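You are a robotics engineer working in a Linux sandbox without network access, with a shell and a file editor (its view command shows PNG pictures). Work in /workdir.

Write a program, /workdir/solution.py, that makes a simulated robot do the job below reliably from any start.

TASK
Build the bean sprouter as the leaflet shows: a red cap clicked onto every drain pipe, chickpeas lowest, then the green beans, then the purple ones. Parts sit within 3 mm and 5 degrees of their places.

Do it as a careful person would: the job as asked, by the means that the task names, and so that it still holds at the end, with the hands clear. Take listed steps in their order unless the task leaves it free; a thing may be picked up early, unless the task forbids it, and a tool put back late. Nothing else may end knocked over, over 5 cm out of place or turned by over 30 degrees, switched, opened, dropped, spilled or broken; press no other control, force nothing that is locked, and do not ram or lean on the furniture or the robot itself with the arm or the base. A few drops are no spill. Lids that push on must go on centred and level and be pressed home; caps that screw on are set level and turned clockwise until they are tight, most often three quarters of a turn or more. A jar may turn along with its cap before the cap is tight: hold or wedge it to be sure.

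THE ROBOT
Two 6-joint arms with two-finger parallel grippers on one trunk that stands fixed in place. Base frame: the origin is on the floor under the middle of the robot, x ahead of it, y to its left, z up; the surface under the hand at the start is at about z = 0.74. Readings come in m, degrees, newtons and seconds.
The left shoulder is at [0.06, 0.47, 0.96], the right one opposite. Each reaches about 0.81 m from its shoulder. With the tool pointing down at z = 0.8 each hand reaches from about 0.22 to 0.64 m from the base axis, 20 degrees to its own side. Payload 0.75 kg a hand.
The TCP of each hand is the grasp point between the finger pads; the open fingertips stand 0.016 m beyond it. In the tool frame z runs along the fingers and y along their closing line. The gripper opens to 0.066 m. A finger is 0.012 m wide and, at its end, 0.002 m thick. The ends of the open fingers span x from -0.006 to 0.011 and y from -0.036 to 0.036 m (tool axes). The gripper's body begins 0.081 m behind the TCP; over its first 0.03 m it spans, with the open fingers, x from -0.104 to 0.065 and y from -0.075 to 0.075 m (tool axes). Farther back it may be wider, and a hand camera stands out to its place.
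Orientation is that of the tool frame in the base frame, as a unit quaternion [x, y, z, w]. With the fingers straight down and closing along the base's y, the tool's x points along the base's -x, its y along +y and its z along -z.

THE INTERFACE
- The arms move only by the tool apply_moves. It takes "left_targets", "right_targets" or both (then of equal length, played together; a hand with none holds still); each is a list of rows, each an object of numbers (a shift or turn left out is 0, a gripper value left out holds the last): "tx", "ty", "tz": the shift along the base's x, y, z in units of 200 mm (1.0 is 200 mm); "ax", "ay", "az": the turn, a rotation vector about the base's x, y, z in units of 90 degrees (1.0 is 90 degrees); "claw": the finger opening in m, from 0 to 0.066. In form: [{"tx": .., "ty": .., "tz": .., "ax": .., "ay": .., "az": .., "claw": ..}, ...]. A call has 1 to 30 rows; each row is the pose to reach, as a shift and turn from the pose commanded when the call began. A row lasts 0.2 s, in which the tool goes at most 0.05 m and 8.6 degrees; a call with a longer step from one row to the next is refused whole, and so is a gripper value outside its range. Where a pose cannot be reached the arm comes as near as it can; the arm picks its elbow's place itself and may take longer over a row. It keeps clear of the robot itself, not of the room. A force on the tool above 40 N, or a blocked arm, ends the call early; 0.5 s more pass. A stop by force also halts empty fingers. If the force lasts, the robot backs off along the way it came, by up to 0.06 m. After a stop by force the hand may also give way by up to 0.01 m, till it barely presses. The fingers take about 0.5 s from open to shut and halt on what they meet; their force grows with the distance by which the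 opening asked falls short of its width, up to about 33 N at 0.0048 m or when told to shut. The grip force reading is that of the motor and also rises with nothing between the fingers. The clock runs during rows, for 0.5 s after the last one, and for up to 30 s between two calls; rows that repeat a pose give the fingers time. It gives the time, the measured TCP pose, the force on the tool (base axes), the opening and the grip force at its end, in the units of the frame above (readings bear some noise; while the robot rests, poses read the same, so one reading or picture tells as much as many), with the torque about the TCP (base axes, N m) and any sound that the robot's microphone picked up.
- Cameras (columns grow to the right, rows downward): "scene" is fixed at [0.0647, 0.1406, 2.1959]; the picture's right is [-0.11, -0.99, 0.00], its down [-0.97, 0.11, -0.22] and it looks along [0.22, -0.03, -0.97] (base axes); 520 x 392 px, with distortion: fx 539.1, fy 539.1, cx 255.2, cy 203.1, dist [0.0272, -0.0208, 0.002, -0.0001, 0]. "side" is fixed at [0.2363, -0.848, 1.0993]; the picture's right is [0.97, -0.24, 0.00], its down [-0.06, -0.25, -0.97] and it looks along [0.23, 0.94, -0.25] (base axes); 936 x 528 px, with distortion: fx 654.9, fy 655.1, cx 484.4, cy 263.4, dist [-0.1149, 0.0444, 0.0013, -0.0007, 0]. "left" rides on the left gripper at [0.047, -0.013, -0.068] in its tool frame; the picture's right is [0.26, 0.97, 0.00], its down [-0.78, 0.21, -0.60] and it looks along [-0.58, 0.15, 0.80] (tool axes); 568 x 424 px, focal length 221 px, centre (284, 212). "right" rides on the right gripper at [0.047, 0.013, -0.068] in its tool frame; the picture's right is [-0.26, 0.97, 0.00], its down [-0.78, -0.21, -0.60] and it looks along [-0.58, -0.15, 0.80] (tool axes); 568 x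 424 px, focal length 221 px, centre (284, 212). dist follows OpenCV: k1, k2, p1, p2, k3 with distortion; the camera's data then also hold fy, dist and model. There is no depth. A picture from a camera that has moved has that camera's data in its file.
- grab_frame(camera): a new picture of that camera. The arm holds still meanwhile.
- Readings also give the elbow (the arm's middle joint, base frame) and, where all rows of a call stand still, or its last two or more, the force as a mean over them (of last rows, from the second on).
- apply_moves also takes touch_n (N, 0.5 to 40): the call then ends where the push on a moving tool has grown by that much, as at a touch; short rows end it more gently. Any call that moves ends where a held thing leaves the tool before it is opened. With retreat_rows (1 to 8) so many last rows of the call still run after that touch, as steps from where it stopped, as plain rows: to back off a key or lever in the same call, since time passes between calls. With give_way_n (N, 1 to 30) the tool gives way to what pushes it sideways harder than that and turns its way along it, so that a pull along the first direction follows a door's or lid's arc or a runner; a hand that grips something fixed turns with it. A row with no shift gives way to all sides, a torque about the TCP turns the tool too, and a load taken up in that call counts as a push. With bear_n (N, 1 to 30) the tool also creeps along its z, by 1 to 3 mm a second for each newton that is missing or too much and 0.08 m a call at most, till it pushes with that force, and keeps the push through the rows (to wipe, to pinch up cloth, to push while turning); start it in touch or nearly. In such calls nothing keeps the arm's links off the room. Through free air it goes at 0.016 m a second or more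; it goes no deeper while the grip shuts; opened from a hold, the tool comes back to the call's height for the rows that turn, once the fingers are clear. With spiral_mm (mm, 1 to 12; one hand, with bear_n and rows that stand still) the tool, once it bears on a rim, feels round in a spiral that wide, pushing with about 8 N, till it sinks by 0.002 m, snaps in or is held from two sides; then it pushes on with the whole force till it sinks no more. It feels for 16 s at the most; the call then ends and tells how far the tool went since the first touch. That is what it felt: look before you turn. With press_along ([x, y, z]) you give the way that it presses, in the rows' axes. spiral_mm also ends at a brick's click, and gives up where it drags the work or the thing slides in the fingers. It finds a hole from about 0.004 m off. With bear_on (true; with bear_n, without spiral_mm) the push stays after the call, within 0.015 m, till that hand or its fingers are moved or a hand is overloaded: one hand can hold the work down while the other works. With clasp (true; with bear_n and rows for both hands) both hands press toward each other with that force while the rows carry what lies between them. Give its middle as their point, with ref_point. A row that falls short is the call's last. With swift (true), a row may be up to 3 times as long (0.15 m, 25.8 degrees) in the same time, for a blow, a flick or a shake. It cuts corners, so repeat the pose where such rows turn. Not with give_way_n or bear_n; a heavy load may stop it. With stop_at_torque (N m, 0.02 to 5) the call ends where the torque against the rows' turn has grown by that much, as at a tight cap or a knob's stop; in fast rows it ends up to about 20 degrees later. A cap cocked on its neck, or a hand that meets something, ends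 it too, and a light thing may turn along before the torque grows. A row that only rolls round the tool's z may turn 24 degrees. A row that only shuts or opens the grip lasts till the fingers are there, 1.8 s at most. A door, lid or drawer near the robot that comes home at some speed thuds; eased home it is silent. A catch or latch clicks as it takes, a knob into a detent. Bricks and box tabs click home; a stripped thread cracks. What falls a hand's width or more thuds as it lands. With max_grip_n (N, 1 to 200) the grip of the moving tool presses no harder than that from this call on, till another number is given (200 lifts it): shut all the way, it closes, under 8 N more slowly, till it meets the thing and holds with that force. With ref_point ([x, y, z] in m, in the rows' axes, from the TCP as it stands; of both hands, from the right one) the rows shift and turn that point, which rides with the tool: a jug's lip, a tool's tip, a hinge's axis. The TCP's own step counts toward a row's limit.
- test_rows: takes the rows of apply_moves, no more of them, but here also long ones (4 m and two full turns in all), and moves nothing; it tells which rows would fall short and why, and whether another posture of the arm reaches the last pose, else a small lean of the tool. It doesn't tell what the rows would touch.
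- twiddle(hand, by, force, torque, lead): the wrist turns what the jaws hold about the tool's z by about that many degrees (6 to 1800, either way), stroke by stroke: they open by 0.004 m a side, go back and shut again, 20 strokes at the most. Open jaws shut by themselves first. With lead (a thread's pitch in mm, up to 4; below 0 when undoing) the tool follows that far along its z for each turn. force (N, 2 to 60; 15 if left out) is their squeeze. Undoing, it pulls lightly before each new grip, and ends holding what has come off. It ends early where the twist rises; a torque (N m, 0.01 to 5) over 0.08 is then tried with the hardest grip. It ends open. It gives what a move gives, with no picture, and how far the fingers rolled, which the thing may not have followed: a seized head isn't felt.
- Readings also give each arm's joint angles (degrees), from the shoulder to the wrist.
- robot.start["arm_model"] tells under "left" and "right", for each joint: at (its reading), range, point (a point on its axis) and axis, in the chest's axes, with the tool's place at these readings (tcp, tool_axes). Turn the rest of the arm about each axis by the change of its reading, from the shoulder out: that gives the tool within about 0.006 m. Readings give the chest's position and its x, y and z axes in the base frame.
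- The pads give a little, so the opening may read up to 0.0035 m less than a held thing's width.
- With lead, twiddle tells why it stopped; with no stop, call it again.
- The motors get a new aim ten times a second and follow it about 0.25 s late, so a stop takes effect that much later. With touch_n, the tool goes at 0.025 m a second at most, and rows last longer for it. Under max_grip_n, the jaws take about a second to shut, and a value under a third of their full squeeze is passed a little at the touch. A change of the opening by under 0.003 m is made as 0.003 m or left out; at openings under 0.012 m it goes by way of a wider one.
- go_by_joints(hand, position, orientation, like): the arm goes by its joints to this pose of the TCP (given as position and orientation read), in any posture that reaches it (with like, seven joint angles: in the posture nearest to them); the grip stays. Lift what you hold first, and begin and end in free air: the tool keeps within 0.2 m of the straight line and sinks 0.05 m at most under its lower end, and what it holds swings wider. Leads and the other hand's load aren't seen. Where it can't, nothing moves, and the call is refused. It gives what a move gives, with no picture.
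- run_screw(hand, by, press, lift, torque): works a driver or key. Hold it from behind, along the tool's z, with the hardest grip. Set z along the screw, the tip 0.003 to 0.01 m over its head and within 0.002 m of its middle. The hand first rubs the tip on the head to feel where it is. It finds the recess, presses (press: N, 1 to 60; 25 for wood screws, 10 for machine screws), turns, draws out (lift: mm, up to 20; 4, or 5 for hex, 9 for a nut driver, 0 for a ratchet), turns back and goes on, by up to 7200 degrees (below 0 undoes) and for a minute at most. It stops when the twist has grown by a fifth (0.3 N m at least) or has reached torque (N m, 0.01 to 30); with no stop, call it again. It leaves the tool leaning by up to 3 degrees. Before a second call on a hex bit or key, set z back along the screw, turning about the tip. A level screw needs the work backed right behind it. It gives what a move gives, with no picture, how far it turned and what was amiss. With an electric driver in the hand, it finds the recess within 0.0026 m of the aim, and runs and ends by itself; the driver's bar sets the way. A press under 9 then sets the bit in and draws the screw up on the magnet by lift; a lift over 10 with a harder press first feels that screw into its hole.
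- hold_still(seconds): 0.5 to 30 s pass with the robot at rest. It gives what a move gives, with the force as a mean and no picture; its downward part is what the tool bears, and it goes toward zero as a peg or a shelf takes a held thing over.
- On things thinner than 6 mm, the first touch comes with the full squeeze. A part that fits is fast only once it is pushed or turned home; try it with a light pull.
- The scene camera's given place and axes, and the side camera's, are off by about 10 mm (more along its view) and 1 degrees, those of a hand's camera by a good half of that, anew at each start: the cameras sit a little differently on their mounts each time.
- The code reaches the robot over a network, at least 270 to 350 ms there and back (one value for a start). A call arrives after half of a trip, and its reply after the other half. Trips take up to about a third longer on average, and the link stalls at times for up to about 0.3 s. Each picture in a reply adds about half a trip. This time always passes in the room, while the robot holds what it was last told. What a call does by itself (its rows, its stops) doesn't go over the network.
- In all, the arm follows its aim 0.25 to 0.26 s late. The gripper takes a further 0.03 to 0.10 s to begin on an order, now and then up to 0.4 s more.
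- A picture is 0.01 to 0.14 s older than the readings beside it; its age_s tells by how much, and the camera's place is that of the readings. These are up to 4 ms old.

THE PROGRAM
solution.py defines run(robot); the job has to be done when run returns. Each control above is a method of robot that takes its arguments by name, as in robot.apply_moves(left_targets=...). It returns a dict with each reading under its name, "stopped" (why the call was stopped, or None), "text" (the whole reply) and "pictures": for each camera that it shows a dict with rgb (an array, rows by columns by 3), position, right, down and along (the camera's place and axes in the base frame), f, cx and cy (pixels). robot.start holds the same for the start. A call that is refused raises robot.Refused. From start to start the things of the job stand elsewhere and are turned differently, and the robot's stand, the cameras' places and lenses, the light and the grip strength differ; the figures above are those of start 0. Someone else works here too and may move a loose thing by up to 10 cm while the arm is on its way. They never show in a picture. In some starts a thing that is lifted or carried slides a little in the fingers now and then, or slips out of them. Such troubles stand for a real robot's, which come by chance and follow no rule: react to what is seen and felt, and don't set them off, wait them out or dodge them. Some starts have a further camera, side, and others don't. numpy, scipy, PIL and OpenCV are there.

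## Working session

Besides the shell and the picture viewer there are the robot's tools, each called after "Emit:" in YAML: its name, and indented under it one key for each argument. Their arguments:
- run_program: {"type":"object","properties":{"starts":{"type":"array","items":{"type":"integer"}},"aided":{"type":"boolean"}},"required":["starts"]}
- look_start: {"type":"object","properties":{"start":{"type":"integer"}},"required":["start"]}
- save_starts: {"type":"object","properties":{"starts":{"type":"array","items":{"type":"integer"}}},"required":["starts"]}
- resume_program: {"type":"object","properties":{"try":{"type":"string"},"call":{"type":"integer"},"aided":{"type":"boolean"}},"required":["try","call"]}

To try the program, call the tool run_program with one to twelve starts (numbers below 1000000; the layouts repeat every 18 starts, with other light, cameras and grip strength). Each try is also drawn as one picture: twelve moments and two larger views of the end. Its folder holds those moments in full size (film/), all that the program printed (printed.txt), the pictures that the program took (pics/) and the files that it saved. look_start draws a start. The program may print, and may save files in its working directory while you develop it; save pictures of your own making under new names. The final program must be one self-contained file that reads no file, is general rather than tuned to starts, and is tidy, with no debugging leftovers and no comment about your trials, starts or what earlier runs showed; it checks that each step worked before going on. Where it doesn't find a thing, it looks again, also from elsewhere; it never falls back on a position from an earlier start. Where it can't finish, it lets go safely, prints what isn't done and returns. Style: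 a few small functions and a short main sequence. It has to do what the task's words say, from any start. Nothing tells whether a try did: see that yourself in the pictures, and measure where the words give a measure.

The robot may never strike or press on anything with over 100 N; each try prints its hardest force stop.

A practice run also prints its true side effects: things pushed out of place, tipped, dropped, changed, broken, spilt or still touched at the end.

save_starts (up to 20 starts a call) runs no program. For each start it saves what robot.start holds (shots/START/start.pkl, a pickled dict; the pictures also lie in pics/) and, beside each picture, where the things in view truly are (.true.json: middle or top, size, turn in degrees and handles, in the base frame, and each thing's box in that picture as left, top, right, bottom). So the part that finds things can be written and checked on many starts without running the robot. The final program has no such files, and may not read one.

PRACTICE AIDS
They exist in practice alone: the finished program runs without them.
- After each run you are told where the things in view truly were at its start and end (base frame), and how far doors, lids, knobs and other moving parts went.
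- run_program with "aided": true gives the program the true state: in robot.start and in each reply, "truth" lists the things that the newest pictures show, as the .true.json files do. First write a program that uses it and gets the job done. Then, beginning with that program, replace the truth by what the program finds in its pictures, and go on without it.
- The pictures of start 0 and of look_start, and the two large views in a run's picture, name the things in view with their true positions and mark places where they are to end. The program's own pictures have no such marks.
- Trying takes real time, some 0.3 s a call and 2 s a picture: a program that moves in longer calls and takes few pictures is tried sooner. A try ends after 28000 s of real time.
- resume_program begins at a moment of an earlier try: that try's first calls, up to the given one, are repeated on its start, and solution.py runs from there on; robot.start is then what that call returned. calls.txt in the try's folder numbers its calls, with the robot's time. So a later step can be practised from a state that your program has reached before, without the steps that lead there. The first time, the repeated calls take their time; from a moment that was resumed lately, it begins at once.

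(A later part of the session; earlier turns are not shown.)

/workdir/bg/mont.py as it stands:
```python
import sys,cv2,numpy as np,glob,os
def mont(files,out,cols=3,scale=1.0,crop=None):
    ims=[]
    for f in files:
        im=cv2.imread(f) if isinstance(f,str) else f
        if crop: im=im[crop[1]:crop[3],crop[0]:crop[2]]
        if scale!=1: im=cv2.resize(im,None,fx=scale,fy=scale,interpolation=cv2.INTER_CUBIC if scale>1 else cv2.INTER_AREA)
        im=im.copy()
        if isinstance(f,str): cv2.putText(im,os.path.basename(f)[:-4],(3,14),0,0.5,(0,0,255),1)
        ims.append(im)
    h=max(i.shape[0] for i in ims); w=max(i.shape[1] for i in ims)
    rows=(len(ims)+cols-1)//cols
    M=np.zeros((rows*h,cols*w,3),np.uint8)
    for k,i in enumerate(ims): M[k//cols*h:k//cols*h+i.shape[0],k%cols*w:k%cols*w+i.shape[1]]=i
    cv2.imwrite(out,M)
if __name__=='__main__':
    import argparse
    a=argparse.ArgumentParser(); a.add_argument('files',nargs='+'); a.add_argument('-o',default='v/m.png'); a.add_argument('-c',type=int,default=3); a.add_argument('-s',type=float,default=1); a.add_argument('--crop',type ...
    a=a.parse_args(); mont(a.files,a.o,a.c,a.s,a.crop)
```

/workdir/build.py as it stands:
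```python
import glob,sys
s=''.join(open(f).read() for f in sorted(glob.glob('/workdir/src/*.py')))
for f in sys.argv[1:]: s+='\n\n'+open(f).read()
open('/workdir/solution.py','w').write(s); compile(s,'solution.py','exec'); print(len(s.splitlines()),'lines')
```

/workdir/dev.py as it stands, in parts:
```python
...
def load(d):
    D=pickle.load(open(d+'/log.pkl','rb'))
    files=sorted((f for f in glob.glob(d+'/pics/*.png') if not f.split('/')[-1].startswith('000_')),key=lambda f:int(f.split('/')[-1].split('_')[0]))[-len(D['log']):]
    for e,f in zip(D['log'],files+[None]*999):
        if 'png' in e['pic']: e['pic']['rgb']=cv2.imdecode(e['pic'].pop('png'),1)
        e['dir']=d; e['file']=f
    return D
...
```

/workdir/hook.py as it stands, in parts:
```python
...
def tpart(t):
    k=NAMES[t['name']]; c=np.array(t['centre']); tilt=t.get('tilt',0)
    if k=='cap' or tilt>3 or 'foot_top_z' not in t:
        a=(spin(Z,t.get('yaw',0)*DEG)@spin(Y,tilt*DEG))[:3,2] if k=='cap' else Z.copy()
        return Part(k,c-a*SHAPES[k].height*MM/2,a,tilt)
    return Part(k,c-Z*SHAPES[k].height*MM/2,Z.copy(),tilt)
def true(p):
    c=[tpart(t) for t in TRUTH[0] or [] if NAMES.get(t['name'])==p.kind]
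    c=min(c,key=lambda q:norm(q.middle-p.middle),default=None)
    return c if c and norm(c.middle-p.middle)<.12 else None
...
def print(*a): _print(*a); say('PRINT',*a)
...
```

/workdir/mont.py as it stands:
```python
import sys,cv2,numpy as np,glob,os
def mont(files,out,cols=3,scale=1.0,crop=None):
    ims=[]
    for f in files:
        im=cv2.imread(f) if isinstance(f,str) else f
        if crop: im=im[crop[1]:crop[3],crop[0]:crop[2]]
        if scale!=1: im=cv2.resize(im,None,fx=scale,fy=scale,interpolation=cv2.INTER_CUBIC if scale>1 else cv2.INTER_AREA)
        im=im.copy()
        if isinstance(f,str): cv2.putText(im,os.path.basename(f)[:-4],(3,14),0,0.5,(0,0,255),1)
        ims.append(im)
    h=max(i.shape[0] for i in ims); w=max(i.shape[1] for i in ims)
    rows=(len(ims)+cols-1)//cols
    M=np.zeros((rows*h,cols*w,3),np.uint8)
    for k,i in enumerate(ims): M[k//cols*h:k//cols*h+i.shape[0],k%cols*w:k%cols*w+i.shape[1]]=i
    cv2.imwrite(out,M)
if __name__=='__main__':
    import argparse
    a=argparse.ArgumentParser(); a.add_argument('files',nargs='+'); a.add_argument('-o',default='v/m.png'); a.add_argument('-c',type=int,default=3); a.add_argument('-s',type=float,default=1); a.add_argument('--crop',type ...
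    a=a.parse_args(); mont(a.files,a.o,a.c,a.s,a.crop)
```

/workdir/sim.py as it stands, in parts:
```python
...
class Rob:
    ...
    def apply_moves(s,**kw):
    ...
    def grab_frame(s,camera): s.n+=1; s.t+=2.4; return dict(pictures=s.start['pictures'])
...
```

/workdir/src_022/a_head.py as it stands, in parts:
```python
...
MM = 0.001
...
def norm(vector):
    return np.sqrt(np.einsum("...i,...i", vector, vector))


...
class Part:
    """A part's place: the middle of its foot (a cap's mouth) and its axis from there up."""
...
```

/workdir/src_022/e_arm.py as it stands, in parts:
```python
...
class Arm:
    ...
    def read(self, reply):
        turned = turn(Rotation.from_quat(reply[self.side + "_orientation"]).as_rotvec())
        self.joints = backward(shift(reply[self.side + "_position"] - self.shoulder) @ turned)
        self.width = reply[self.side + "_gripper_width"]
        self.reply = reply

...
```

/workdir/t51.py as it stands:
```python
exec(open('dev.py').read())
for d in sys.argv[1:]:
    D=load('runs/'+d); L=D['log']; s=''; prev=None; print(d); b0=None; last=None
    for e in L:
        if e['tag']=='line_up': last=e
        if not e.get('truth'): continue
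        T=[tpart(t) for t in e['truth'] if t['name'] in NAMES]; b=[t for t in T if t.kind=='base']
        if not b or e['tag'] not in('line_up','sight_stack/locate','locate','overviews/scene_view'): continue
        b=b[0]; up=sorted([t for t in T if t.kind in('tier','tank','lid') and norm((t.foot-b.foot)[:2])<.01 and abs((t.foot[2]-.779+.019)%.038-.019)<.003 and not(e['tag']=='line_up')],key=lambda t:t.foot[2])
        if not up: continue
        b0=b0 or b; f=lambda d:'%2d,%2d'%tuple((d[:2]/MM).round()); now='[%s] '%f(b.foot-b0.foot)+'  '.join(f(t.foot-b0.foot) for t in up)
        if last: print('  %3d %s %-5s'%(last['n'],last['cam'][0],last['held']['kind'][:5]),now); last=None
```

Emit:
resume_program:
  try: "022_start77"
  call: 137
  aided: true

```text
start 77: the program ran to its end; ended at 380 s after 6 calls; force stops 0; side effects: sp cap3 is still touched; picture: runs/023_start77/film.png
truly, at the start (base frame, m): sprouter base middle [0.529, -0.141, 0.762], turned -90.0 degrees; sprouter tier middle [0.536, 0.249, 0.773], turned -107.0 degrees; chickpea sieve middle [0.523, -0.278, 0.766], turned -176.0 degrees; sprouter tier middle [0.54, 0.026, 0.774], turned -91.0 degrees; mung bean sieve middle [0.611, -0.471, 0.766], turned 114.0 degrees; sprouter tier middle [0.396, 0.171, 0.774], turned -91.0 degrees; adzuki bean sieve middle [0.412, -0.308, 0.766], turned -90.0 degrees; water tank middle [0.395, 0.027, 0.774], turned -91.0 degrees; sprouter lid middle [0.412, -0.452, 0.77], turned -90.0 degrees; siphon cap middle [0.391, 0.272, 0.749], turned 61.0 degrees; siphon cap middle [0.306, 0.257, 0.749], turned 74.0 degrees; siphon cap middle [0.547, -0.36, 0.761], turned -12.0 degrees; siphon cap middle [0.299, -0.354, 0.761], turned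 -177.0 degrees; dark bamboo board middle [0.457, -0.38, 0.75], turned -90.0 degrees; light bamboo board middle [0.441, 0.099, 0.75], turned -91.0 degrees; red lead middle [0.606, -0.66, 0.743]
truly, at the end (base frame, m): sprouter base middle [0.329, -0.126, 0.762], turned -94.0 degrees; sprouter tier middle [0.536, 0.249, 0.773], turned -107.0 degrees; chickpea sieve middle [0.523, -0.278, 0.766], turned -176.0 degrees; sprouter tier middle [0.329, -0.126, 0.801], turned -111.0 degrees; mung bean sieve middle [0.611, -0.471, 0.766], turned 114.0 degrees; sprouter tier middle [0.396, 0.171, 0.774], turned -91.0 degrees; adzuki bean sieve middle [0.412, -0.308, 0.766], turned -90.0 degrees; water tank middle [0.395, 0.027, 0.774], turned -91.0 degrees; sprouter lid middle [0.412, -0.452, 0.77], turned -90.0 degrees; siphon cap middle [0.391, 0.272, 0.749], turned 61.0 degrees; siphon cap middle [0.306, 0.257, 0.749], turned 74.0 degrees; siphon cap middle [0.548, -0.364, 0.761], turned -83.0 degrees; siphon cap middle [0.325, -0.26, 0.761], turned 18.0 degrees; dark bamboo board middle [0.457, -0.38, 0.75], turned -90.0 degrees; light bamboo board middle [0.441, 0.099, 0.75], turned -91.0 degrees
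138 0.03 [([548, -364, 761], -83.0), ([324, -260, 761], 18.0)]
139 0.03 [([548, -364, 761], -83.0), ([324, -260, 761], 18.0)]
140 0.0166 [([548, -364, 761], -83.0), ([325, -260, 761], 18.0)]
```

```bash
cd /workdir && cat > x9.py <<'E'
def run(robot):
    D=pickle.load(open('/workdir/runs/022_start77/log.pkl','rb'))
    for c in D['calls']:
        if 139<c['n']<141:
            g=robot.grab_frame(camera='right')
            print('before',[(np.round(np.array(t['centre'])*1000).astype(int).tolist(),t.get('yaw')) for t in g['truth'] if t['name']=='siphon cap' and t['centre'][1]<0])
            r=robot.apply_moves(**c['kw']); g=robot.grab_frame(camera='right')
            print(c['n'],r['right_gripper_width'],[(np.round(np.array(t['centre'])*1000).astype(int).tolist(),t.get('yaw')) for t in g['truth'] if t['name']=='siphon cap' and t['centre'][1]<0])
E
python3 build.py hook.py x9.py; cat /tmp/t49.out | cut -c1-400
```

```text
1597 lines
== 2 11
numpy/lib/_function_base_impl.py:4671: RuntimeWarning: invalid value encountered in subtract
  diff_b_a = subtract(b, a)
[ 261.2 -103.9  752. ] [-0. -0. -1.] [('tier', [601.0, 455.0, 773.0]), ('chickpeas', [535.0, -112.0, 766.0]), ('green beans', [586.0, -242.0, 766.0]), ('tier', [367.0, 446.0, 774.0]), ('purple beans', [385.0, -94.0, 766.0]), ('tank', [409.0, 257.0, 774.0]), ('lid', [393.0, -257.0, 770.0]), ('cap', [320.0, 232.0, 761.0]), ('cap', [277.0, 445.0, 749.0]), ('cap', [261.0, -104.0, 752.0]), ('cap', [419
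   left [[inf, 0.0, inf, 1.9, 0.0, 0.0, inf], [inf, 0.1, inf, inf, 10.0, 0.0, inf], [inf, 0.1, inf, inf, 10.0, 0.0, inf], [inf, 0.3, 1.0, inf, 20.0, 0.0, inf]]
   right [[1.9, 0.0, 0.0, 1.8, 0.0, 0.0, 1.9], [inf, 0.1, 0.0, inf, 10.0, 0.0, inf], [inf, 0.1, 0.0, inf, 10.0, 0.0, inf], [inf, 0.3, 0.0, inf, 20.0, 0.0, inf]]
[[260.0, -380.0], [260.0, 140.0], [280.0, -380.0], [280.0, 140.0], [300.0, -380.0], [300.0, -180.0], [300.0, 140.0], [320.0, -380.0], [320.0, 140.0], [340.0, -380.0], [340.0, -360.0], [340.0, 140.0], [360.0, -380.0], [360.0, -360.0], [360.0, 140.0], [380.0, 120.0]] [0.  0.  0.7]
[[260.0, -380.0], [260.0, -360.0], [260.0, 120.0], [260.0, 140.0], [280.0, -380.0], [280.0, -360.0], [280.0, 120.0], [280.0, 140.0], [300.0, -380.0], [300.0, -360.0], [300.0, -180.0], [300.0, -160.0], [300.0, 120.0], [300.0, 140.0], [300.0, 160.0], [320.0, -380.0], [320.0, -360.0], [320.0, -180.0], [320.0, -160.0], [320.0, 120.0], [320.0, 140.0], [320.0, 160.0], [340.0, -380.0], [340.0, -360.0], [
== 7 11
numpy/lib/_function_base_impl.py:4671: RuntimeWarning: invalid value encountered in subtract
  diff_b_a = subtract(b, a)
[273.8 221.5 749. ] [ 0.6 -0.8  0. ] [('tier', [565.0, 474.0, 771.0]), ('chickpeas', [533.0, -126.0, 766.0]), ('green beans', [530.0, -261.0, 766.0]), ('tier', [424.0, 472.0, 771.0]), ('purple beans', [385.0, -123.0, 766.0]), ('tank', [412.0, 221.0, 774.0]), ('lid', [395.0, -247.0, 770.0]), ('cap', [325.0, 439.0, 761.0]), ('cap', [274.0, 221.0, 749.0]), ('cap', [267.0, -329.0, 752.0]), ('cap', [28
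   left [[inf, 0.0, 0.1, inf, 0.0, 1.0, inf], [inf, 0.0, 0.1, inf, 0.0, 1.0, inf], [inf, 0.0, 0.1, inf, 0.0, 0.0, inf], [inf, 0.0, inf, inf, 0.0, 0.0, inf]]
   right [[inf, 0.0, inf, inf, 0.0, 0.0, inf], [inf, 0.0, inf, inf, 0.0, 0.0, inf], [inf, 0.0, inf, inf, 0.0, 1.0, inf], [inf, 0.0, inf, inf, 0.0, 1.0, inf]]
[[260.0, 480.0], [280.0, 480.0], [300.0, -140.0], [300.0, -60.0], [320.0, -180.0], [320.0, 280.0], [320.0, 300.0], [320.0, 320.0], [320.0, 340.0], [380.0, 340.0], [400.0, -20.0]] [0.  0.1 1.3]
[[260.0, 480.0], [260.0, 500.0], [280.0, 480.0], [280.0, 500.0], [300.0, -160.0], [300.0, -140.0], [300.0, -120.0], [300.0, -80.0], [300.0, -60.0], [300.0, 280.0], [300.0, 300.0], [300.0, 320.0], [300.0, 340.0], [320.0, -180.0], [320.0, -160.0], [320.0, -140.0], [320.0, -120.0], [320.0, -80.0], [320.0, -60.0], [320.0, 280.0], [320.0, 300.0], [320.0, 320.0], [320.0, 340.0], [340.0, -180.0], [340.0,
== 8 12
numpy/lib/_function_base_impl.py:4671: RuntimeWarning: invalid value encountered in subtract
  diff_b_a = subtract(b, a)
[327.2 402.8 749. ] [0.6 0.8 0. ] [('lid', [481.0, -247.0, 770.0]), ('cap', [327.0, 403.0, 749.0])]
   left [[inf, 0.0, 0.2, inf, 0.0, 0.0, inf], [inf, 0.0, 0.2, inf, 0.0, 0.0, inf], [inf, 0.0, 0.2, inf, 0.0, 1.0, inf], [inf, 0.0, 0.3, inf, 0.0, 1.0, inf]]
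   right [[inf, 0.0, inf, inf, 0.0, 0.0, inf], [inf, 0.0, inf, inf, 0.0, 0.0, inf], [inf, 0.0, inf, inf, 0.0, 1.0, inf], [inf, 0.0, inf, inf, 0.0, 1.0, inf]]
[[320.0, 480.0], [360.0, -140.0], [360.0, -60.0], [360.0, 360.0], [360.0, 420.0], [360.0, 440.0], [360.0, 480.0], [400.0, -100.0], [420.0, -60.0]] [0.  0.1 1.4]
[[320.0, 460.0], [320.0, 480.0], [320.0, 500.0], [340.0, 460.0], [340.0, 480.0], [340.0, 500.0], [360.0, -140.0], [360.0, -120.0], [360.0, -80.0], [360.0, -60.0], [360.0, 340.0], [360.0, 360.0], [360.0, 420.0], [360.0, 440.0], [360.0, 460.0], [360.0, 480.0], [360.0, 500.0], [380.0, -140.0], [380.0, -120.0], [380.0, -100.0], [380.0, -80.0], [380.0, -60.0], [380.0, 340.0], [380.0, 360.0], [380.0, 42
== 15 12
numpy/lib/_function_base_impl.py:4671: RuntimeWarning: invalid value encountered in subtract
  diff_b_a = subtract(b, a)
[ 275.8 -255.   749. ] [ 0.8 -0.6  0. ] [('purple beans', [427.0, -114.0, 766.0]), ('tank', [393.0, 247.0, 774.0]), ('lid', [422.0, -245.0, 770.0]), ('cap', [483.0, 462.0, 749.0]), ('cap', [276.0, -255.0, 749.0])]
   left [[inf, 0.0, inf, inf, 0.0, 0.0, inf], [inf, 0.0, inf, inf, 0.0, 0.0, inf], [inf, 0.0, inf, inf, 0.0, 1.0, inf], [inf, 0.0, inf, inf, 0.0, 1.0, inf]]
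   right [[inf, 0.0, 0.1, inf, 0.0, 0.0, inf], [inf, 0.0, 0.1, inf, 0.0, 0.0, inf], [inf, 0.0, 0.1, inf, 0.0, 1.0, inf], [inf, 0.0, inf, inf, 0.0, 1.0, inf]]
[[260.0, -360.0], [280.0, -360.0], [300.0, -360.0], [300.0, 180.0], [320.0, -360.0], [320.0, -160.0], [320.0, -60.0], [320.0, 180.0], [340.0, -360.0], [360.0, -360.0], [360.0, 120.0], [380.0, 120.0], [400.0, 100.0]] [0.  0.1 1.4]
[[260.0, -360.0], [260.0, -340.0], [280.0, -360.0], [280.0, -340.0], [300.0, -360.0], [300.0, -340.0], [300.0, -180.0], [300.0, -160.0], [300.0, -80.0], [300.0, -60.0], [300.0, -40.0], [300.0, 160.0], [300.0, 180.0], [320.0, -360.0], [320.0, -340.0], [320.0, -180.0], [320.0, -160.0], [320.0, -80.0], [320.0, -60.0], [320.0, -40.0], [320.0, 160.0], [320.0, 180.0], [340.0, -360.0], [340.0, -340.0], [
```

Emit:
resume_program:
  try: "022_start77"
  call: 139
  aided: true

```text
start 77: the program ran to its end; ended at 380 s after 3 calls; force stops 0; side effects: none; picture: runs/024_start77/film.png
truly, at the start (base frame, m): sprouter base middle [0.529, -0.141, 0.762], turned -90.0 degrees; sprouter tier middle [0.536, 0.249, 0.773], turned -107.0 degrees; chickpea sieve middle [0.523, -0.278, 0.766], turned -176.0 degrees; sprouter tier middle [0.54, 0.026, 0.774], turned -91.0 degrees; mung bean sieve middle [0.611, -0.471, 0.766], turned 114.0 degrees; sprouter tier middle [0.396, 0.171, 0.774], turned -91.0 degrees; adzuki bean sieve middle [0.412, -0.308, 0.766], turned -90.0 degrees; water tank middle [0.395, 0.027, 0.774], turned -91.0 degrees; sprouter lid middle [0.412, -0.452, 0.77], turned -90.0 degrees; siphon cap middle [0.391, 0.272, 0.749], turned 61.0 degrees; siphon cap middle [0.306, 0.257, 0.749], turned 74.0 degrees; siphon cap middle [0.547, -0.36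, 0.761], turned -12.0 degrees; siphon cap middle [0.299, -0.354, 0.761], turned -177.0 degrees; dark bamboo board middle [0.457, -0.38, 0.75], turned -90.0 degrees; light bamboo board middle [0.441, 0.099, 0.75], turned -91.0 degrees; red lead middle [0.606, -0.66, 0.743]
truly, at the end (base frame, m): sprouter base middle [0.329, -0.126, 0.762], turned -94.0 degrees; sprouter tier middle [0.536, 0.249, 0.773], turned -107.0 degrees; chickpea sieve middle [0.523, -0.278, 0.766], turned -176.0 degrees; sprouter tier middle [0.329, -0.126, 0.801], turned -111.0 degrees; mung bean sieve middle [0.611, -0.471, 0.766], turned 114.0 degrees; sprouter tier middle [0.396, 0.171, 0.774], turned -91.0 degrees; adzuki bean sieve middle [0.412, -0.308, 0.766], turned -90.0 degrees; water tank middle [0.395, 0.027, 0.774], turned -91.0 degrees; sprouter lid middle [0.412, -0.452, 0.77], turned -90.0 degrees; siphon cap middle [0.391, 0.272, 0.749], turned 61.0 degrees; siphon cap middle [0.306, 0.257, 0.749], turned 74.0 degrees; siphon cap middle [0.548, -0.364, 0.761], turned -83.0 degrees; siphon cap middle [0.329, -0.341, 0.761], turned 6.0 degrees; dark bamboo board middle [0.457, -0.38, 0.75], turned -90.0 degrees; light bamboo board middle [0.441, 0.099, 0.75], turned -91.0 degrees
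before [([548, -364, 761], -83.0), ([329, -341, 761], 6.0)]
140 0.0 [([548, -364, 761], -83.0), ([329, -341, 761], 6.0)]
```

```bash
cd /workdir && export OMP_NUM_THREADS=1; python3 t51.py 022_start68 022_start75 022_start80 022_start84; cat t45.py
```

```text
022_start68
  102 l tier  [ 0, 0]  0, 0
  167 l cap   [ 0, 0]  0, 1
  195 r chick [ 0, 0]  0, 1
  200 r chick [ 0, 1]  0, 2
  227 l tier  [-1, 2]  0, 2   0, 0
  289 r cap   [-1, 2]  0, 2   0, 2
  316 r green [-1, 2]  0, 1   1, 2
  340 l tier  [-1, 2]  0, 2   1, 2   2, 1
  404 r cap   [-1, 2]  0, 2   1, 2   1, 3
  429 r purpl [-1, 2]  0, 2   1, 2   1, 3
  434 r purpl [-1, 2]  0, 2   1, 2   1, 3
  458 l tank  [-1, 2]  0, 3   1, 3   2, 3   1, 3
  526 l cap   [-1, 2]  0, 3   1, 4   1, 5   1, 5
  554 r lid   [-1, 2]  0, 3   0, 4   0, 5   0, 6   0, 5
022_start75
   95 l tier  [ 0, 0]  0,-1
  142 l cap   [ 1,-2]  2,-3
  170 r chick [ 1,-3]  2,-3
  202 l tier  [ 1,-3]  1,-4   2,-4
  249 l cap   [ 2,-4]  2,-5   3,-6
  288 r green [ 2,-4]  1,-5   3,-5
  318 l tier  [ 2,-4]  2,-5   2,-5   3,-5
  365 l cap   [ 2,-4]  2,-4   4,-4   4,-4
  396 r purpl [ 2,-4]  2,-4   4,-4   4,-4
  425 l tank  [ 2,-4]  3,-4   4,-4   5,-3   5,-3
  472 l cap   [ 2,-4]  3,-4   4,-4   5,-3   6,-3
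  498 r lid   [ 2,-4]  3,-4   4,-4   5,-3   5,-4   5,-4
022_start80
   92 l tier  [ 0, 0] -1, 0
  129 l tier  [-3, 2] -2, 1
  196 r cap   [-3, 1] -4, 0
  226 r chick [-4,-1] -5,-1
  251 l tier  [-4,-1] -5,-2  -5,-2
  278 l cap   [-5,-1] -5,-2  -6,-3
  310 r green [-5,-1] -5,-2  -6,-2
  340 l tier  [-5,-1] -4,-2  -5,-3  -4,-4
  387 r cap   [-5,-1] -4,-2  -4,-3  -4,-3
  411 r purpl [-5,-1] -4,-2  -4,-2  -2,-2
  439 l tank  [-5,-1] -4,-2  -3,-2  -2,-1  -2,-2
  502 l cap   [-5,-1] -4,-2  -3,-2  -3,-1  -3,-1
  531 r lid   [-5,-1] -4,-2  -4,-2  -3,-3  -5,-4  -2,-2
  573 l lid   [-5,-1] -4,-2  -4,-3  -4,-4  -6,-5  -5,-6
022_start84
   94 l tier  [ 0, 0] -1, 0
  138 l cap   [-1, 0] -1,-1
  171 r chick [-2,-2] -2,-1
  197 l tier  [-2,-1] -2,-1  -2,-2
  223 r cap   [-2,-1] -2,-1  -1,-1
  250 r green [-2,-1] -2,-2  -1,-3
  277 l tier  [-2,-1] -2,-2  -2,-3  -1,-3
  354 l cap   [-2,-1] -2,-2  -2,-3  -2,-3
  382 r purpl [-2,-1] -2,-2  -2,-4  -2,-4
  408 l tank  [-2,-1] -2,-2  -2,-4  -1,-4  -2,-5
  451 r cap   [-2,-1] -2,-2  -2,-4  -1,-4  -2,-5
  475 r lid   [-2,-1] -2,-2  -2,-4  -2,-5  -2,-6  -2,-5
exec(open('dev.py').read())
import re
np.set_printoptions(precision=1,sign=' ')
f=lambda d:'(%4.1f,%4.1f)'%tuple(d[:2]/MM)
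for d in sys.argv[1:]:
    D=load('runs/'+d); L=D['log']; tr=open('runs/'+d+'/trace.txt').read().splitlines(); print(d)
    for i,e in enumerate(L):
        if e['tag']!='line_up' or L[i+1]['tag']=='line_up' or not e.get('fit'): continue
        held=Part(**e['held']).moved(e['tool']); 
        ln=[l for l in tr if l.startswith('%d|'%e['n']) and ' line ' in l][0]
        num=lambda s:np.array(re.findall(r'-?\d+\.?\d*',s),float)*MM
        if 'TRUE rel' not in ln: continue
        rel=num(ln.split('TRUE rel')[1].split(']')[0]); est=num(ln.split('est')[1]); rl=[l for l in tr if 'release' in l and int(l.split('|')[0])>e['n']][0]
        if int(rl.split('|')[0])>L[i+1]['n']: continue
        rest=num(rl.split('array(')[2].split(')')[0]); bowl=Part(**e['guess']); TRUTH[0]=e['truth']; b0=true(bowl); TRUTH[0]=L[i+1]['truth']; b1=true(bowl)
        p1=true(replace(held,foot=bowl.foot+Z*(.004 if held.kind in INSIDE else .038),axis=Z))
        if not(b0 and b1 and p1): continue
        yaw=np.arctan2(e['tool'][1,0],e['tool'][0,0]); R=spin(Z,-yaw)[:3,:3]; fin=p1.middle-b0.middle
        print(' %3d %s %-5s yaw %4.0f t%2.0f q%.2f vis'%(e['n'],e['cam'][0],held.kind[:5],yaw/DEG,angle(e['tool'][:3,2],-Z)/DEG,e['fit']['quality']),f(rel-est),'arm',f(rest),'final',f(fin),'rest',f(fin-rest-(rel-est)),'bowl',f(b1.middle-b0.middle),'| tool',f(R@(rel-est)),f(R@fin))
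```

```bash
cd /workdir && python3 - <<'E'
import json,pickle
T=json.load(open('shots/0/pics/000_scene.true.json')); print(T.keys()); 
for t in T['things'][:3]: print(t)
print([t['name'] for t in T['things']])
D=pickle.load(open('runs/022_start84/log.pkl','rb')); e=D['log'][-1]
for t in e['truth'][:4]: print(t)
E
ls runs/022_start84/film
```

```text
dict_keys(['time_s', 'things'])
{'name': 'sprouter base', 'centre': [0.481, 0.062, 0.762], 'size': [0.124, 0.124, 0.045], 'yaw': -106.0, 'tilt': 0, 'foot_top_z': [0.74, 0.785], 'box': [249, 140, 293, 185]}
{'name': 'sprouter tier', 'centre': [0.608, 0.437, 0.774], 'size': [0.112, 0.112, 0.044], 'yaw': -146.0, 'tilt': 0, 'foot_top_z': [0.752, 0.796], 'box': [111, 110, 154, 153]}
{'name': 'chickpea sieve', 'centre': [0.557, -0.108, 0.766], 'size': [0.095, 0.095, 0.028], 'yaw': -90.0, 'tilt': 0, 'foot_top_z': [0.752, 0.78], 'box': [310, 113, 340, 146]}
['sprouter base', 'sprouter tier', 'chickpea sieve', 'sprouter tier', 'mung bean sieve', 'sprouter tier', 'adzuki bean sieve', 'water tank', 'sprouter lid', 'siphon cap', 'siphon cap', 'siphon cap', 'siphon cap', 'dark bamboo board', 'light bamboo board']
{'name': 'sprouter base', 'centre': [0.334, -0.011, 0.762], 'size': [0.124, 0.124, 0.045], 'yaw': 91.0, 'tilt': 0, 'foot_top_z': [0.74, 0.785]}
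{'name': 'sprouter tier', 'centre': [0.334, -0.015, 0.877], 'size': [0.112, 0.112, 0.044], 'yaw': -45.0, 'tilt': 0, 'foot_top_z': [0.855, 0.899]}
{'name': 'chickpea sieve', 'centre': [0.334, -0.011, 0.797], 'size': [0.095, 0.095, 0.028], 'yaw': -144.0, 'tilt': 0, 'foot_top_z': [0.783, 0.811]}
{'name': 'sprouter tier', 'centre': [0.334, -0.012, 0.801], 'size': [0.112, 0.112, 0.044], 'yaw': -103.0, 'tilt': 0, 'foot_top_z': [0.779, 0.823]}
00_0s.png
01_59s.png
02_107s.png
03_178s.png
04_271s.png
05_401s.png
06_549s.png
07_691s.png
08_842s.png
09_1005s.png
10_1082s.png
11_1251s.png
```

View /workdir/runs/022_start84/film.png

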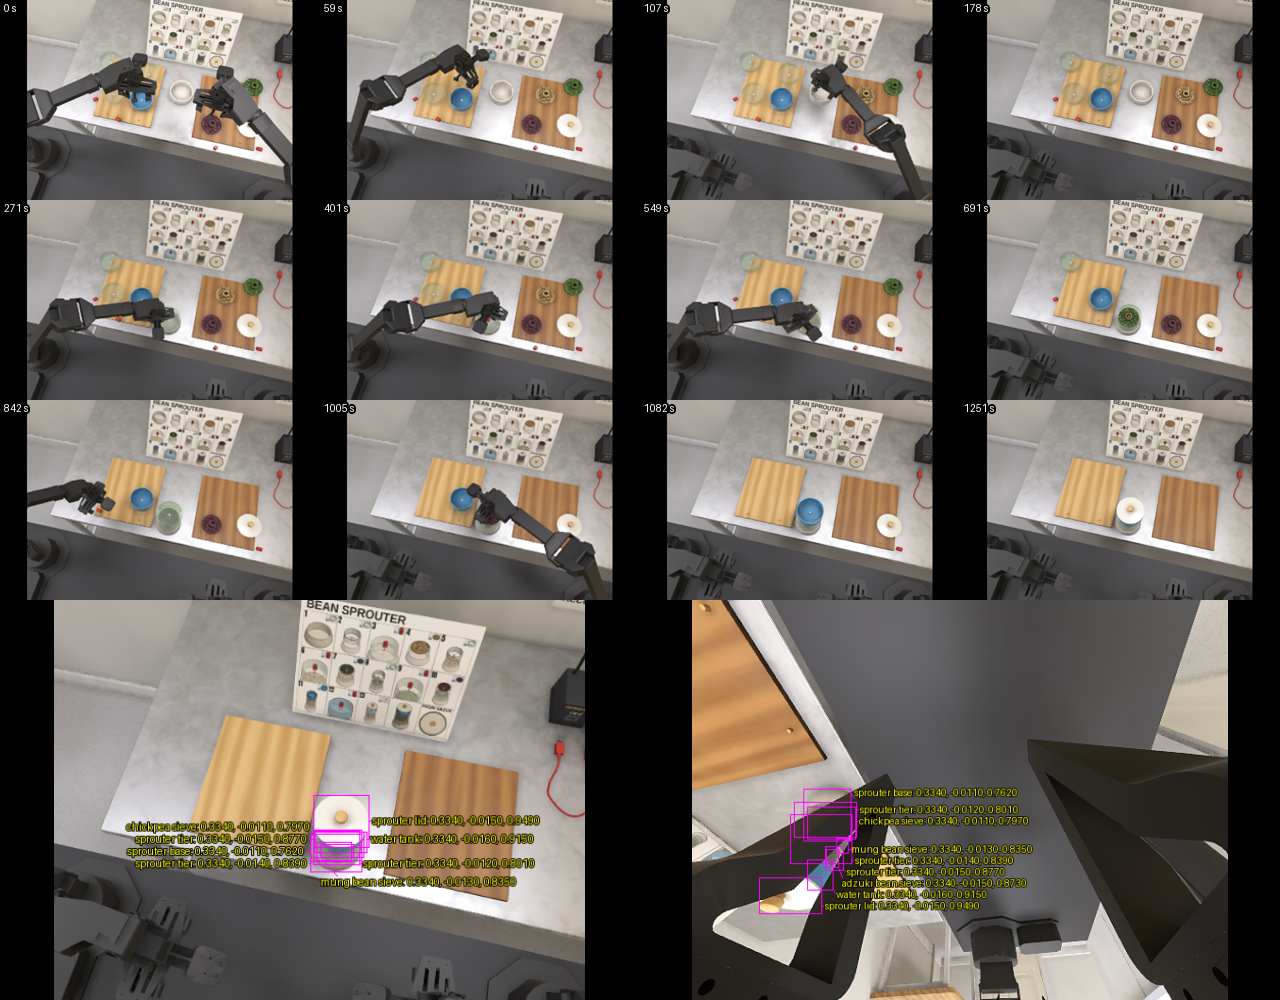

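```bash
cd /workdir && export OMP_NUM_THREADS=1; cat > t53.py <<'E'
exec(open('dev.py').read())
for d in sys.argv[1:]:
    D=load('runs/'+d); S={'left':[],'right':[]}
    for e in D['log']:
        if not e.get('fit') or not e.get('ok') or e['cam']=='scene': continue
        f=Part(**e['fit']); TRUTH[0]=e['truth']; t=true(f); b=[tpart(t) for t in e['truth'] if t['name']=='sprouter base']
        if f.kind not in('base','tier','tank','lid') or not t or not b or norm((f.foot-b[0].foot)[:2])>.01 or f.foot[0]>.42 or e['tag'] not in('locate','sight_stack/locate'): continue
        top=f.top if f.kind!='lid' else f.middle; tt=t.top if f.kind!='lid' else t.middle
        S[e['cam']].append('%d%s%+.1f%+.1f'%(round((t.foot[2]-.74)/.038),'h' if e.get('held') else ':',*((top-tt)[:2]/MM)))
    for k in S: print(d[-2:],k[0],' '.join(S[k]))
E
python3 t53.py $(ls runs | grep 022_)
```

```text
68 l 1:-10.4+1.8 2:-10.0+1.9 2:-10.2+0.3 3:-12.3+2.1 3:-9.4+0.9 4:-10.0+2.5 4:-9.3+2.0
68 r 0:-9.5-1.3 1:-9.9-1.6 2:-9.7-0.1 2:-9.7-1.0 3:-9.6+0.1 3:-9.9-0.4 3h-10.7+0.9 4:-10.6-0.0 5:-9.6+0.4
75 l 0:+1.5+2.1 0:+1.9+1.4 1:+3.0+1.9 1:+2.2+2.1 1:+1.2+1.7 2:+2.2+1.6 2:+2.6+1.5 2:+2.3+1.6 3:+2.7+2.1 3:+2.9+1.3 3:+3.1+2.7 4:+2.5+2.9 4:+3.1+2.1
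75 r 1:+1.6-0.1 2:+2.7-0.4 3:+2.7-0.9 4:+1.6-1.0 5:+2.9-0.1
77 l 0:-6.0+0.9 1:-3.3+2.6 1:-5.3+1.1 2:-4.8+1.6 2:-5.2+1.0 3:-5.1-0.3
77 r 0:-5.4-1.7 1:-4.5-0.0 1:-4.9-1.8 1:-5.0-2.0 1:-5.7-1.3 2:-4.8-0.7 2:-5.1-1.0 3:-5.9-0.4 3:-5.7-0.7 3:-5.6-1.2 4:-5.5-0.6 4:-5.5-0.2 4:-5.8-1.4 5:-5.3-1.0
78 l 0:-3.5+0.2 1:-3.7+2.1 1:-4.1+0.2 2:-2.9+1.3 2:-3.1+1.0 2:-4.0+0.9 3:-3.9+1.0 3:-3.4+0.7 4:-3.5+1.4 4:-3.6+0.4
78 r 0:-5.1-0.8 1:-5.4+0.0 1h-7.3+1.4 1h-6.2+1.3 1:-6.5+0.1 2:-4.1+1.8 2:-4.9+1.2 2h-6.0+0.4 3:-4.4+2.1 3:-4.7+1.9 3:-4.1+1.7 4:-3.6+1.6 5:-4.7+1.2
80 l 0:+0.5-0.4 0:+1.5-0.9 1:+0.7+0.8 0:+1.2-0.3 1:-0.8-0.4 1:+1.2-1.1 2:+0.5-0.6 2:+0.6-0.9 2:+0.9-1.2 3:+0.5-0.8 3:+0.7-1.4 4:+0.7-1.4 4:+0.1-0.9 4:-0.2-1.8 5:-0.3-1.0
80 r 1:+0.5-2.0 1:+1.4-1.8 2:+1.6-1.2 3:+1.0-1.0 3:+1.3-1.6 4:+2.5-1.6 5:+1.5-0.7
82 l 0:-0.7-1.4 1:-1.1-1.3 1:+0.2+0.3 1:-0.5-0.1 2:+0.8-0.2 2:+1.1-1.9 3:+0.8-0.2 3:+1.6-0.8 4:+1.0-1.1 4:+1.9-0.0
82 r 0:+0.4-3.3 1:+1.4-2.9 2:+0.2-3.4 2:+1.0-2.8 2:+0.7-3.3 3:+0.4-4.3 3:+1.3-3.5 4:+1.3-4.3 5:+1.9-3.2
84 l 0:+2.7-3.8 1:+2.5-3.5 1:+2.2-4.3 1:+2.4-4.1 2:+2.9-3.9 2:+2.1-4.1 3:+2.4-4.1 3:+2.6-4.1 3:+2.7-4.4 4:+2.9-3.7
84 r 0:+3.5-6.1 1:+2.8-6.4 2:+3.5-5.3 2:+3.7-6.3 3:+2.4-6.8
85 l 0:+3.8-3.3 0:+3.1-4.1 1:+2.7-3.4 1:+2.4-3.4 2:+2.8-3.0 2:+2.7-3.9 3:+2.9-2.9 3:+3.4-3.1 3:+3.4-3.6 4:+2.9-3.8 4:+2.8-4.0
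85 r 1:+3.4-4.4 1:+3.1-3.9 2:+3.3-4.4 2:+2.7-3.1 3:+3.2-3.5 4:+3.2-3.1 5:+3.3-3.1
86 l 0:-5.8+2.7 1:-4.7+3.3 1:-5.1+4.0 1:-4.7+2.5 2:-5.4+2.0 2:-6.3+3.8 3:-5.4+4.1 3:-5.0+3.8 4:-5.3+5.7 4:-5.3+5.8
86 r 0:-6.4+2.3 1:-6.0+3.1 2:-5.2+1.8 2:-5.8+2.6 3:-5.3+2.5 3:-5.4+3.7 4:-5.3+3.5 5:-4.2+4.2
87 l 0:-0.9-1.8 0:-0.8-1.4 1:-0.8-0.8 1:-1.2-1.0 2:-1.1-1.6 2:-0.0-2.1 2:-1.2-1.6 3:+0.2-2.4 3:+0.1-2.1 3:+0.1-1.0 4:-0.2-1.6
87 r 1:-0.6-4.0 1:-0.7-4.5 2:-0.7-4.2 3:-0.2-3.6 4:-0.5-3.7 4:-1.0-3.8 5:-0.3-3.5
88 l 0:-0.4-2.8 0:+0.2-2.5 1:-0.3-2.3 1:-0.1-3.3 2:-0.4-3.2 2:-0.6-3.5 2:-0.2-3.0 3:+0.5-4.0 3:-0.9-3.7 4:+0.3-3.7 4:-0.2-3.4
88 r 1:-0.4-5.2 1:+1.2-4.1 1h+1.9-5.2 2:+0.3-5.0 2h-0.5-6.0 3:-0.1-5.0 3:-0.3-4.7 4:-0.8-4.8 5:-1.2-4.2
89 l 
89 r 
```

```bash
cd /workdir && export OMP_NUM_THREADS=1; python3 t45.py 022_start68 022_start84 022_start87 022_start88 | sed 's/|.*//'
```

```text
022_start68
 102 l tier  yaw   16 t 1 q0.60 vis ( 0.8,-0.3) arm ( 1.0,-0.5) final ( 1.0, 0.0) rest (-0.8, 0.8) bowl ( 1.0, 0.0) 
 167 l cap   yaw  -18 t11 q0.49 vis (-0.1, 0.1) arm (-0.0, 0.8) final ( 0.0, 1.0) rest ( 0.1, 0.1) bowl ( 0.0, 1.0) 
 200 r chick yaw  -23 t 0 q0.41 vis ( 0.3, 0.0) arm ( 1.0,-0.3) final ( 0.0, 1.0) rest (-1.3, 1.3) bowl ( 0.0, 1.0) 
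 227 l tier  yaw   76 t 0 q0.52 vis (-0.6,-0.4) arm ( 0.9,-1.3) final ( 0.0,-2.0) rest (-0.3,-0.3) bowl ( 0.0, 0.0) 
 289 r cap   yaw  -39 t 1 q0.58 vis (-0.2, 0.8) arm ( 0.5, 1.5) final ( 0.0, 2.0) rest (-0.3,-0.3) bowl ( 0.0, 2.0) 
 316 r green yaw  -80 t 0 q0.54 vis ( 0.1,-0.7) arm (-0.3, 0.3) final ( 0.0, 0.0) rest ( 0.2, 0.4) bowl ( 1.0, 0.0) 
 340 l tier  yaw  166 t 1 q0.56 vis (-0.5,-1.0) arm ( 0.5,-0.1) final ( 1.0,-1.0) rest ( 1.0, 0.1) bowl ( 0.0, 0.0) 
 404 r cap   yaw  -41 t 1 q0.58 vis (-0.7, 0.5) arm (-0.5, 0.7) final (-1.0, 2.0) rest ( 0.2, 0.8) bowl (-1.0, 2.0) 
 434 r purpl yaw  -55 t 1 q0.54 vis ( 0.5,-1.0) arm ( 0.1, 0.5) final ( 0.0, 0.0) rest (-0.6, 0.5) bowl ( 0.0, 0.0) 
 458 l tank  yaw -171 t 0 q0.00 vis (-0.4,-0.1) arm ( 0.4,-0.2) final ( 0.0, 0.0) rest (-0.0, 0.3) bowl ( 1.0, 0.0) 
 526 l cap   yaw  164 t16 q0.62 vis (-0.3, 0.1) arm ( 0.1, 1.9) final ( 0.0, 2.0) rest ( 0.2,-0.0) bowl ( 0.0, 2.0) 
 554 r lid   yaw   96 t10 q0.00 vis (-1.0,-0.3) arm (-0.5, 0.3) final (-1.0, 0.0) rest ( 0.5, 0.0) bowl (-1.0, 1.0) 
022_start84
  94 l tier  yaw   18 t 0 q0.62 vis ( 0.5, 0.1) arm (-0.3, 0.7) final ( 0.0, 1.0) rest (-0.2, 0.2) bowl ( 1.0, 1.0) 
 138 l cap   yaw  -11 t 1 q0.54 vis (-1.0, 0.0) arm ( 0.9,-1.4) final ( 0.0,-1.0) rest ( 0.1, 0.4) bowl ( 0.0,-1.0) 
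 171 r chick yaw  -67 t 0 q0.59 vis ( 0.0,-0.8) arm ( 0.3, 2.4) final (-1.0, 1.0) rest (-1.3,-0.6) bowl (-1.0, 0.0) 
 197 l tier  yaw   51 t 0 q0.52 vis (-0.1, 0.3) arm ( 1.0,-0.5) final ( 0.0,-1.0) rest (-0.9,-0.8) bowl ( 0.0, 0.0) 
 223 r cap   yaw  117 t11 q0.58 vis ( 0.6,-0.4) arm ( 0.7, 0.4) final ( 1.0, 1.0) rest (-0.3, 1.0) bowl ( 1.0, 1.0) 
 250 r green yaw  -42 t 0 q0.47 vis ( 0.6,-0.5) arm (-0.4, 0.3) final ( 0.0, 0.0) rest (-0.2, 0.2) bowl ( 0.0,-2.0) 
 277 l tier  yaw   15 t 0 q0.57 vis ( 0.0,-1.2) arm (-0.2, 0.7) final ( 0.0, 0.0) rest ( 0.2, 0.5) bowl (-1.0, 0.0) 
 354 l cap   yaw  -22 t11 q0.63 vis (-0.4,-0.3) arm (-0.4,-0.3) final (-1.0, 0.0) rest (-0.2, 0.6) bowl (-1.0, 0.0) 
 382 r purpl yaw -118 t 0 q0.52 vis (-0.3,-0.8) arm ( 1.4,-0.0) final ( 0.0,-1.0) rest (-1.1,-0.2) bowl ( 0.0,-1.0) 
 408 l tank  yaw   23 t 0 q0.00 vis (-0.3,-0.5) arm ( 0.2,-0.2) final ( 0.0,-1.0) rest ( 0.1,-0.3) bowl ( 1.0, 0.0) 
 451 r cap   yaw  -46 t 4 q0.70 vis (-0.1,-0.4) arm (-0.6, 0.1) final ( 0.0, 0.0) rest ( 0.7, 0.3) bowl ( 0.0, 0.0) 
 475 r lid   yaw   99 t10 q0.00 vis (-0.1,-0.4) arm (-0.4, 0.6) final ( 0.0, 0.0) rest ( 0.5,-0.2) bowl ( 0.0,-1.0) 
022_start87
  92 l tier  yaw    7 t 0 q0.64 vis (-0.3, 0.5) arm (-0.8,-0.5) final (-1.0, 0.0) rest ( 0.1, 0.0) bowl (-1.0, 0.0) 
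 137 r cap   yaw   37 t11 q0.47 vis ( 0.1,-0.3) arm ( 0.1,-0.0) final ( 0.0, 1.0) rest (-0.2, 1.3) bowl ( 0.0, 1.0) 
 160 r chick yaw   91 t11 q0.63 vis (-0.5,-0.2) arm ( 0.1, 1.4) final ( 0.0, 1.0) rest ( 0.4,-0.2) bowl ( 0.0, 0.0) 
 187 l tier  yaw  157 t 0 q0.48 vis (-0.7,-0.9) arm ( 1.1,-1.0) final ( 0.0, 0.0) rest (-0.4, 1.9) bowl ( 0.0, 0.0) 
 248 l cap   yaw   34 t10 q0.60 vis ( 1.3, 4.2) arm ( 0.4,-1.4) final ( 2.0, 2.0) rest ( 0.3,-0.8) bowl ( 2.0, 2.0) 
 280 r green yaw -122 t 9 q0.56 vis ( 0.3,-0.9) arm (-0.0, 0.8) final ( 0.0, 0.0) rest (-0.3, 0.1) bowl ( 0.0,-1.0) 
 306 l tier  yaw   58 t 0 q0.61 vis (-0.7,-0.3) arm ( 0.8,-0.7) final ( 0.0, 0.0) rest (-0.1, 1.0) bowl ( 0.0, 0.0) 
 331 l cap   yaw   49 t 8 q0.59 vis ( 0.4, 2.9) arm ( 0.0,-0.3) final ( 1.0, 2.0) rest ( 0.6,-0.6) bowl ( 1.0, 2.0) 
 363 r purpl yaw -112 t 9 q0.47 vis ( 0.3,-0.7) arm ( 0.7, 0.5) final ( 0.0, 0.0) rest (-1.0, 0.2) bowl ( 0.0,-1.0) 
 390 l tank  yaw  154 t 0 q0.00 vis ( 1.3, 0.0) arm ( 0.5,-0.4) final ( 2.0, 0.0) rest ( 0.2, 0.4) bowl ( 1.0, 0.0) 
 434 r cap   yaw   35 t11 q0.66 vis (-0.6,-0.4) arm ( 0.2,-0.0) final ( 0.0, 0.0) rest ( 0.4, 0.4) bowl ( 0.0, 0.0) 
 456 r lid   yaw -110 t20 q0.00 vis (-0.7,-0.5) arm (-0.6, 0.7) final (-1.0, 0.0) rest ( 0.3,-0.2) bowl (-1.0, 0.0) 
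022_start88
 100 l tier  yaw   10 t 0 q0.64 vis ( 0.2, 0.7) arm ( 0.4, 0.2) final ( 0.0, 0.0) rest (-0.6,-0.9) bowl ( 1.0, 1.0) 
 143 r cap   yaw   33 t11 q0.53 vis (-0.2,-0.3) arm (-0.0,-0.8) final (-1.0,-1.0) rest (-0.8, 0.1) bowl (-1.0,-1.0) 
 173 r chick yaw -131 t10 q0.48 vis (-0.2, 0.3) arm ( 0.1, 0.7) final ( 0.0, 1.0) rest ( 0.1, 0.0) bowl ( 0.0, 1.0) 
 198 l tier  yaw  147 t 0 q0.52 vis ( 0.3,-0.9) arm ( 0.4,-0.4) final ( 1.0,-1.0) rest ( 0.3, 0.3) bowl ( 0.0,-1.0) 
 245 l cap   yaw   55 t 1 q0.59 vis ( 0.1,-0.3) arm (-0.0, 0.8) final ( 0.0, 1.0) rest (-0.1, 0.5) bowl ( 0.0, 1.0) 
 276 r green yaw -102 t10 q0.44 vis (-0.3,-0.8) arm ( 0.5, 0.2) final ( 0.0,-1.0) rest (-0.2,-0.4) bowl ( 0.0,-2.0) 
 305 l tier  yaw   65 t 0 q0.63 vis (-0.8, 0.3) arm ( 1.0,-0.9) final ( 0.0,-1.0) rest (-0.2,-0.4) bowl ( 0.0,-1.0) 
 350 r cap   yaw   34 t11 q0.63 vis ( 0.2,-0.4) arm (-0.1,-0.6) final ( 0.0, 0.0) rest (-0.1, 1.0) bowl ( 0.0, 0.0) 
 373 r purpl yaw -113 t10 q0.48 vis ( 0.3,-0.6) arm ( 0.9, 0.7) final ( 1.0, 0.0) rest (-0.2,-0.1) bowl ( 0.0, 0.0) 
 400 l tank  yaw  169 t 0 q0.00 vis ( 0.4,-0.5) arm ( 1.3,-1.4) final ( 1.0,-2.0) rest (-0.7,-0.1) bowl ( 1.0,-1.0) 
 444 l cap   yaw   -3 t 1 q0.72 vis (-0.7, 0.8) arm (-0.2, 0.6) final ( 0.0, 1.0) rest ( 0.9,-0.4) bowl ( 0.0, 1.0) 
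 468 r lid   yaw -100 t20 q0.00 vis (-0.8,-0.9) arm ( 0.6, 1.8) final ( 1.0, 1.0) rest ( 1.2, 0.1) bowl ( 0.0, 1.0) 
```

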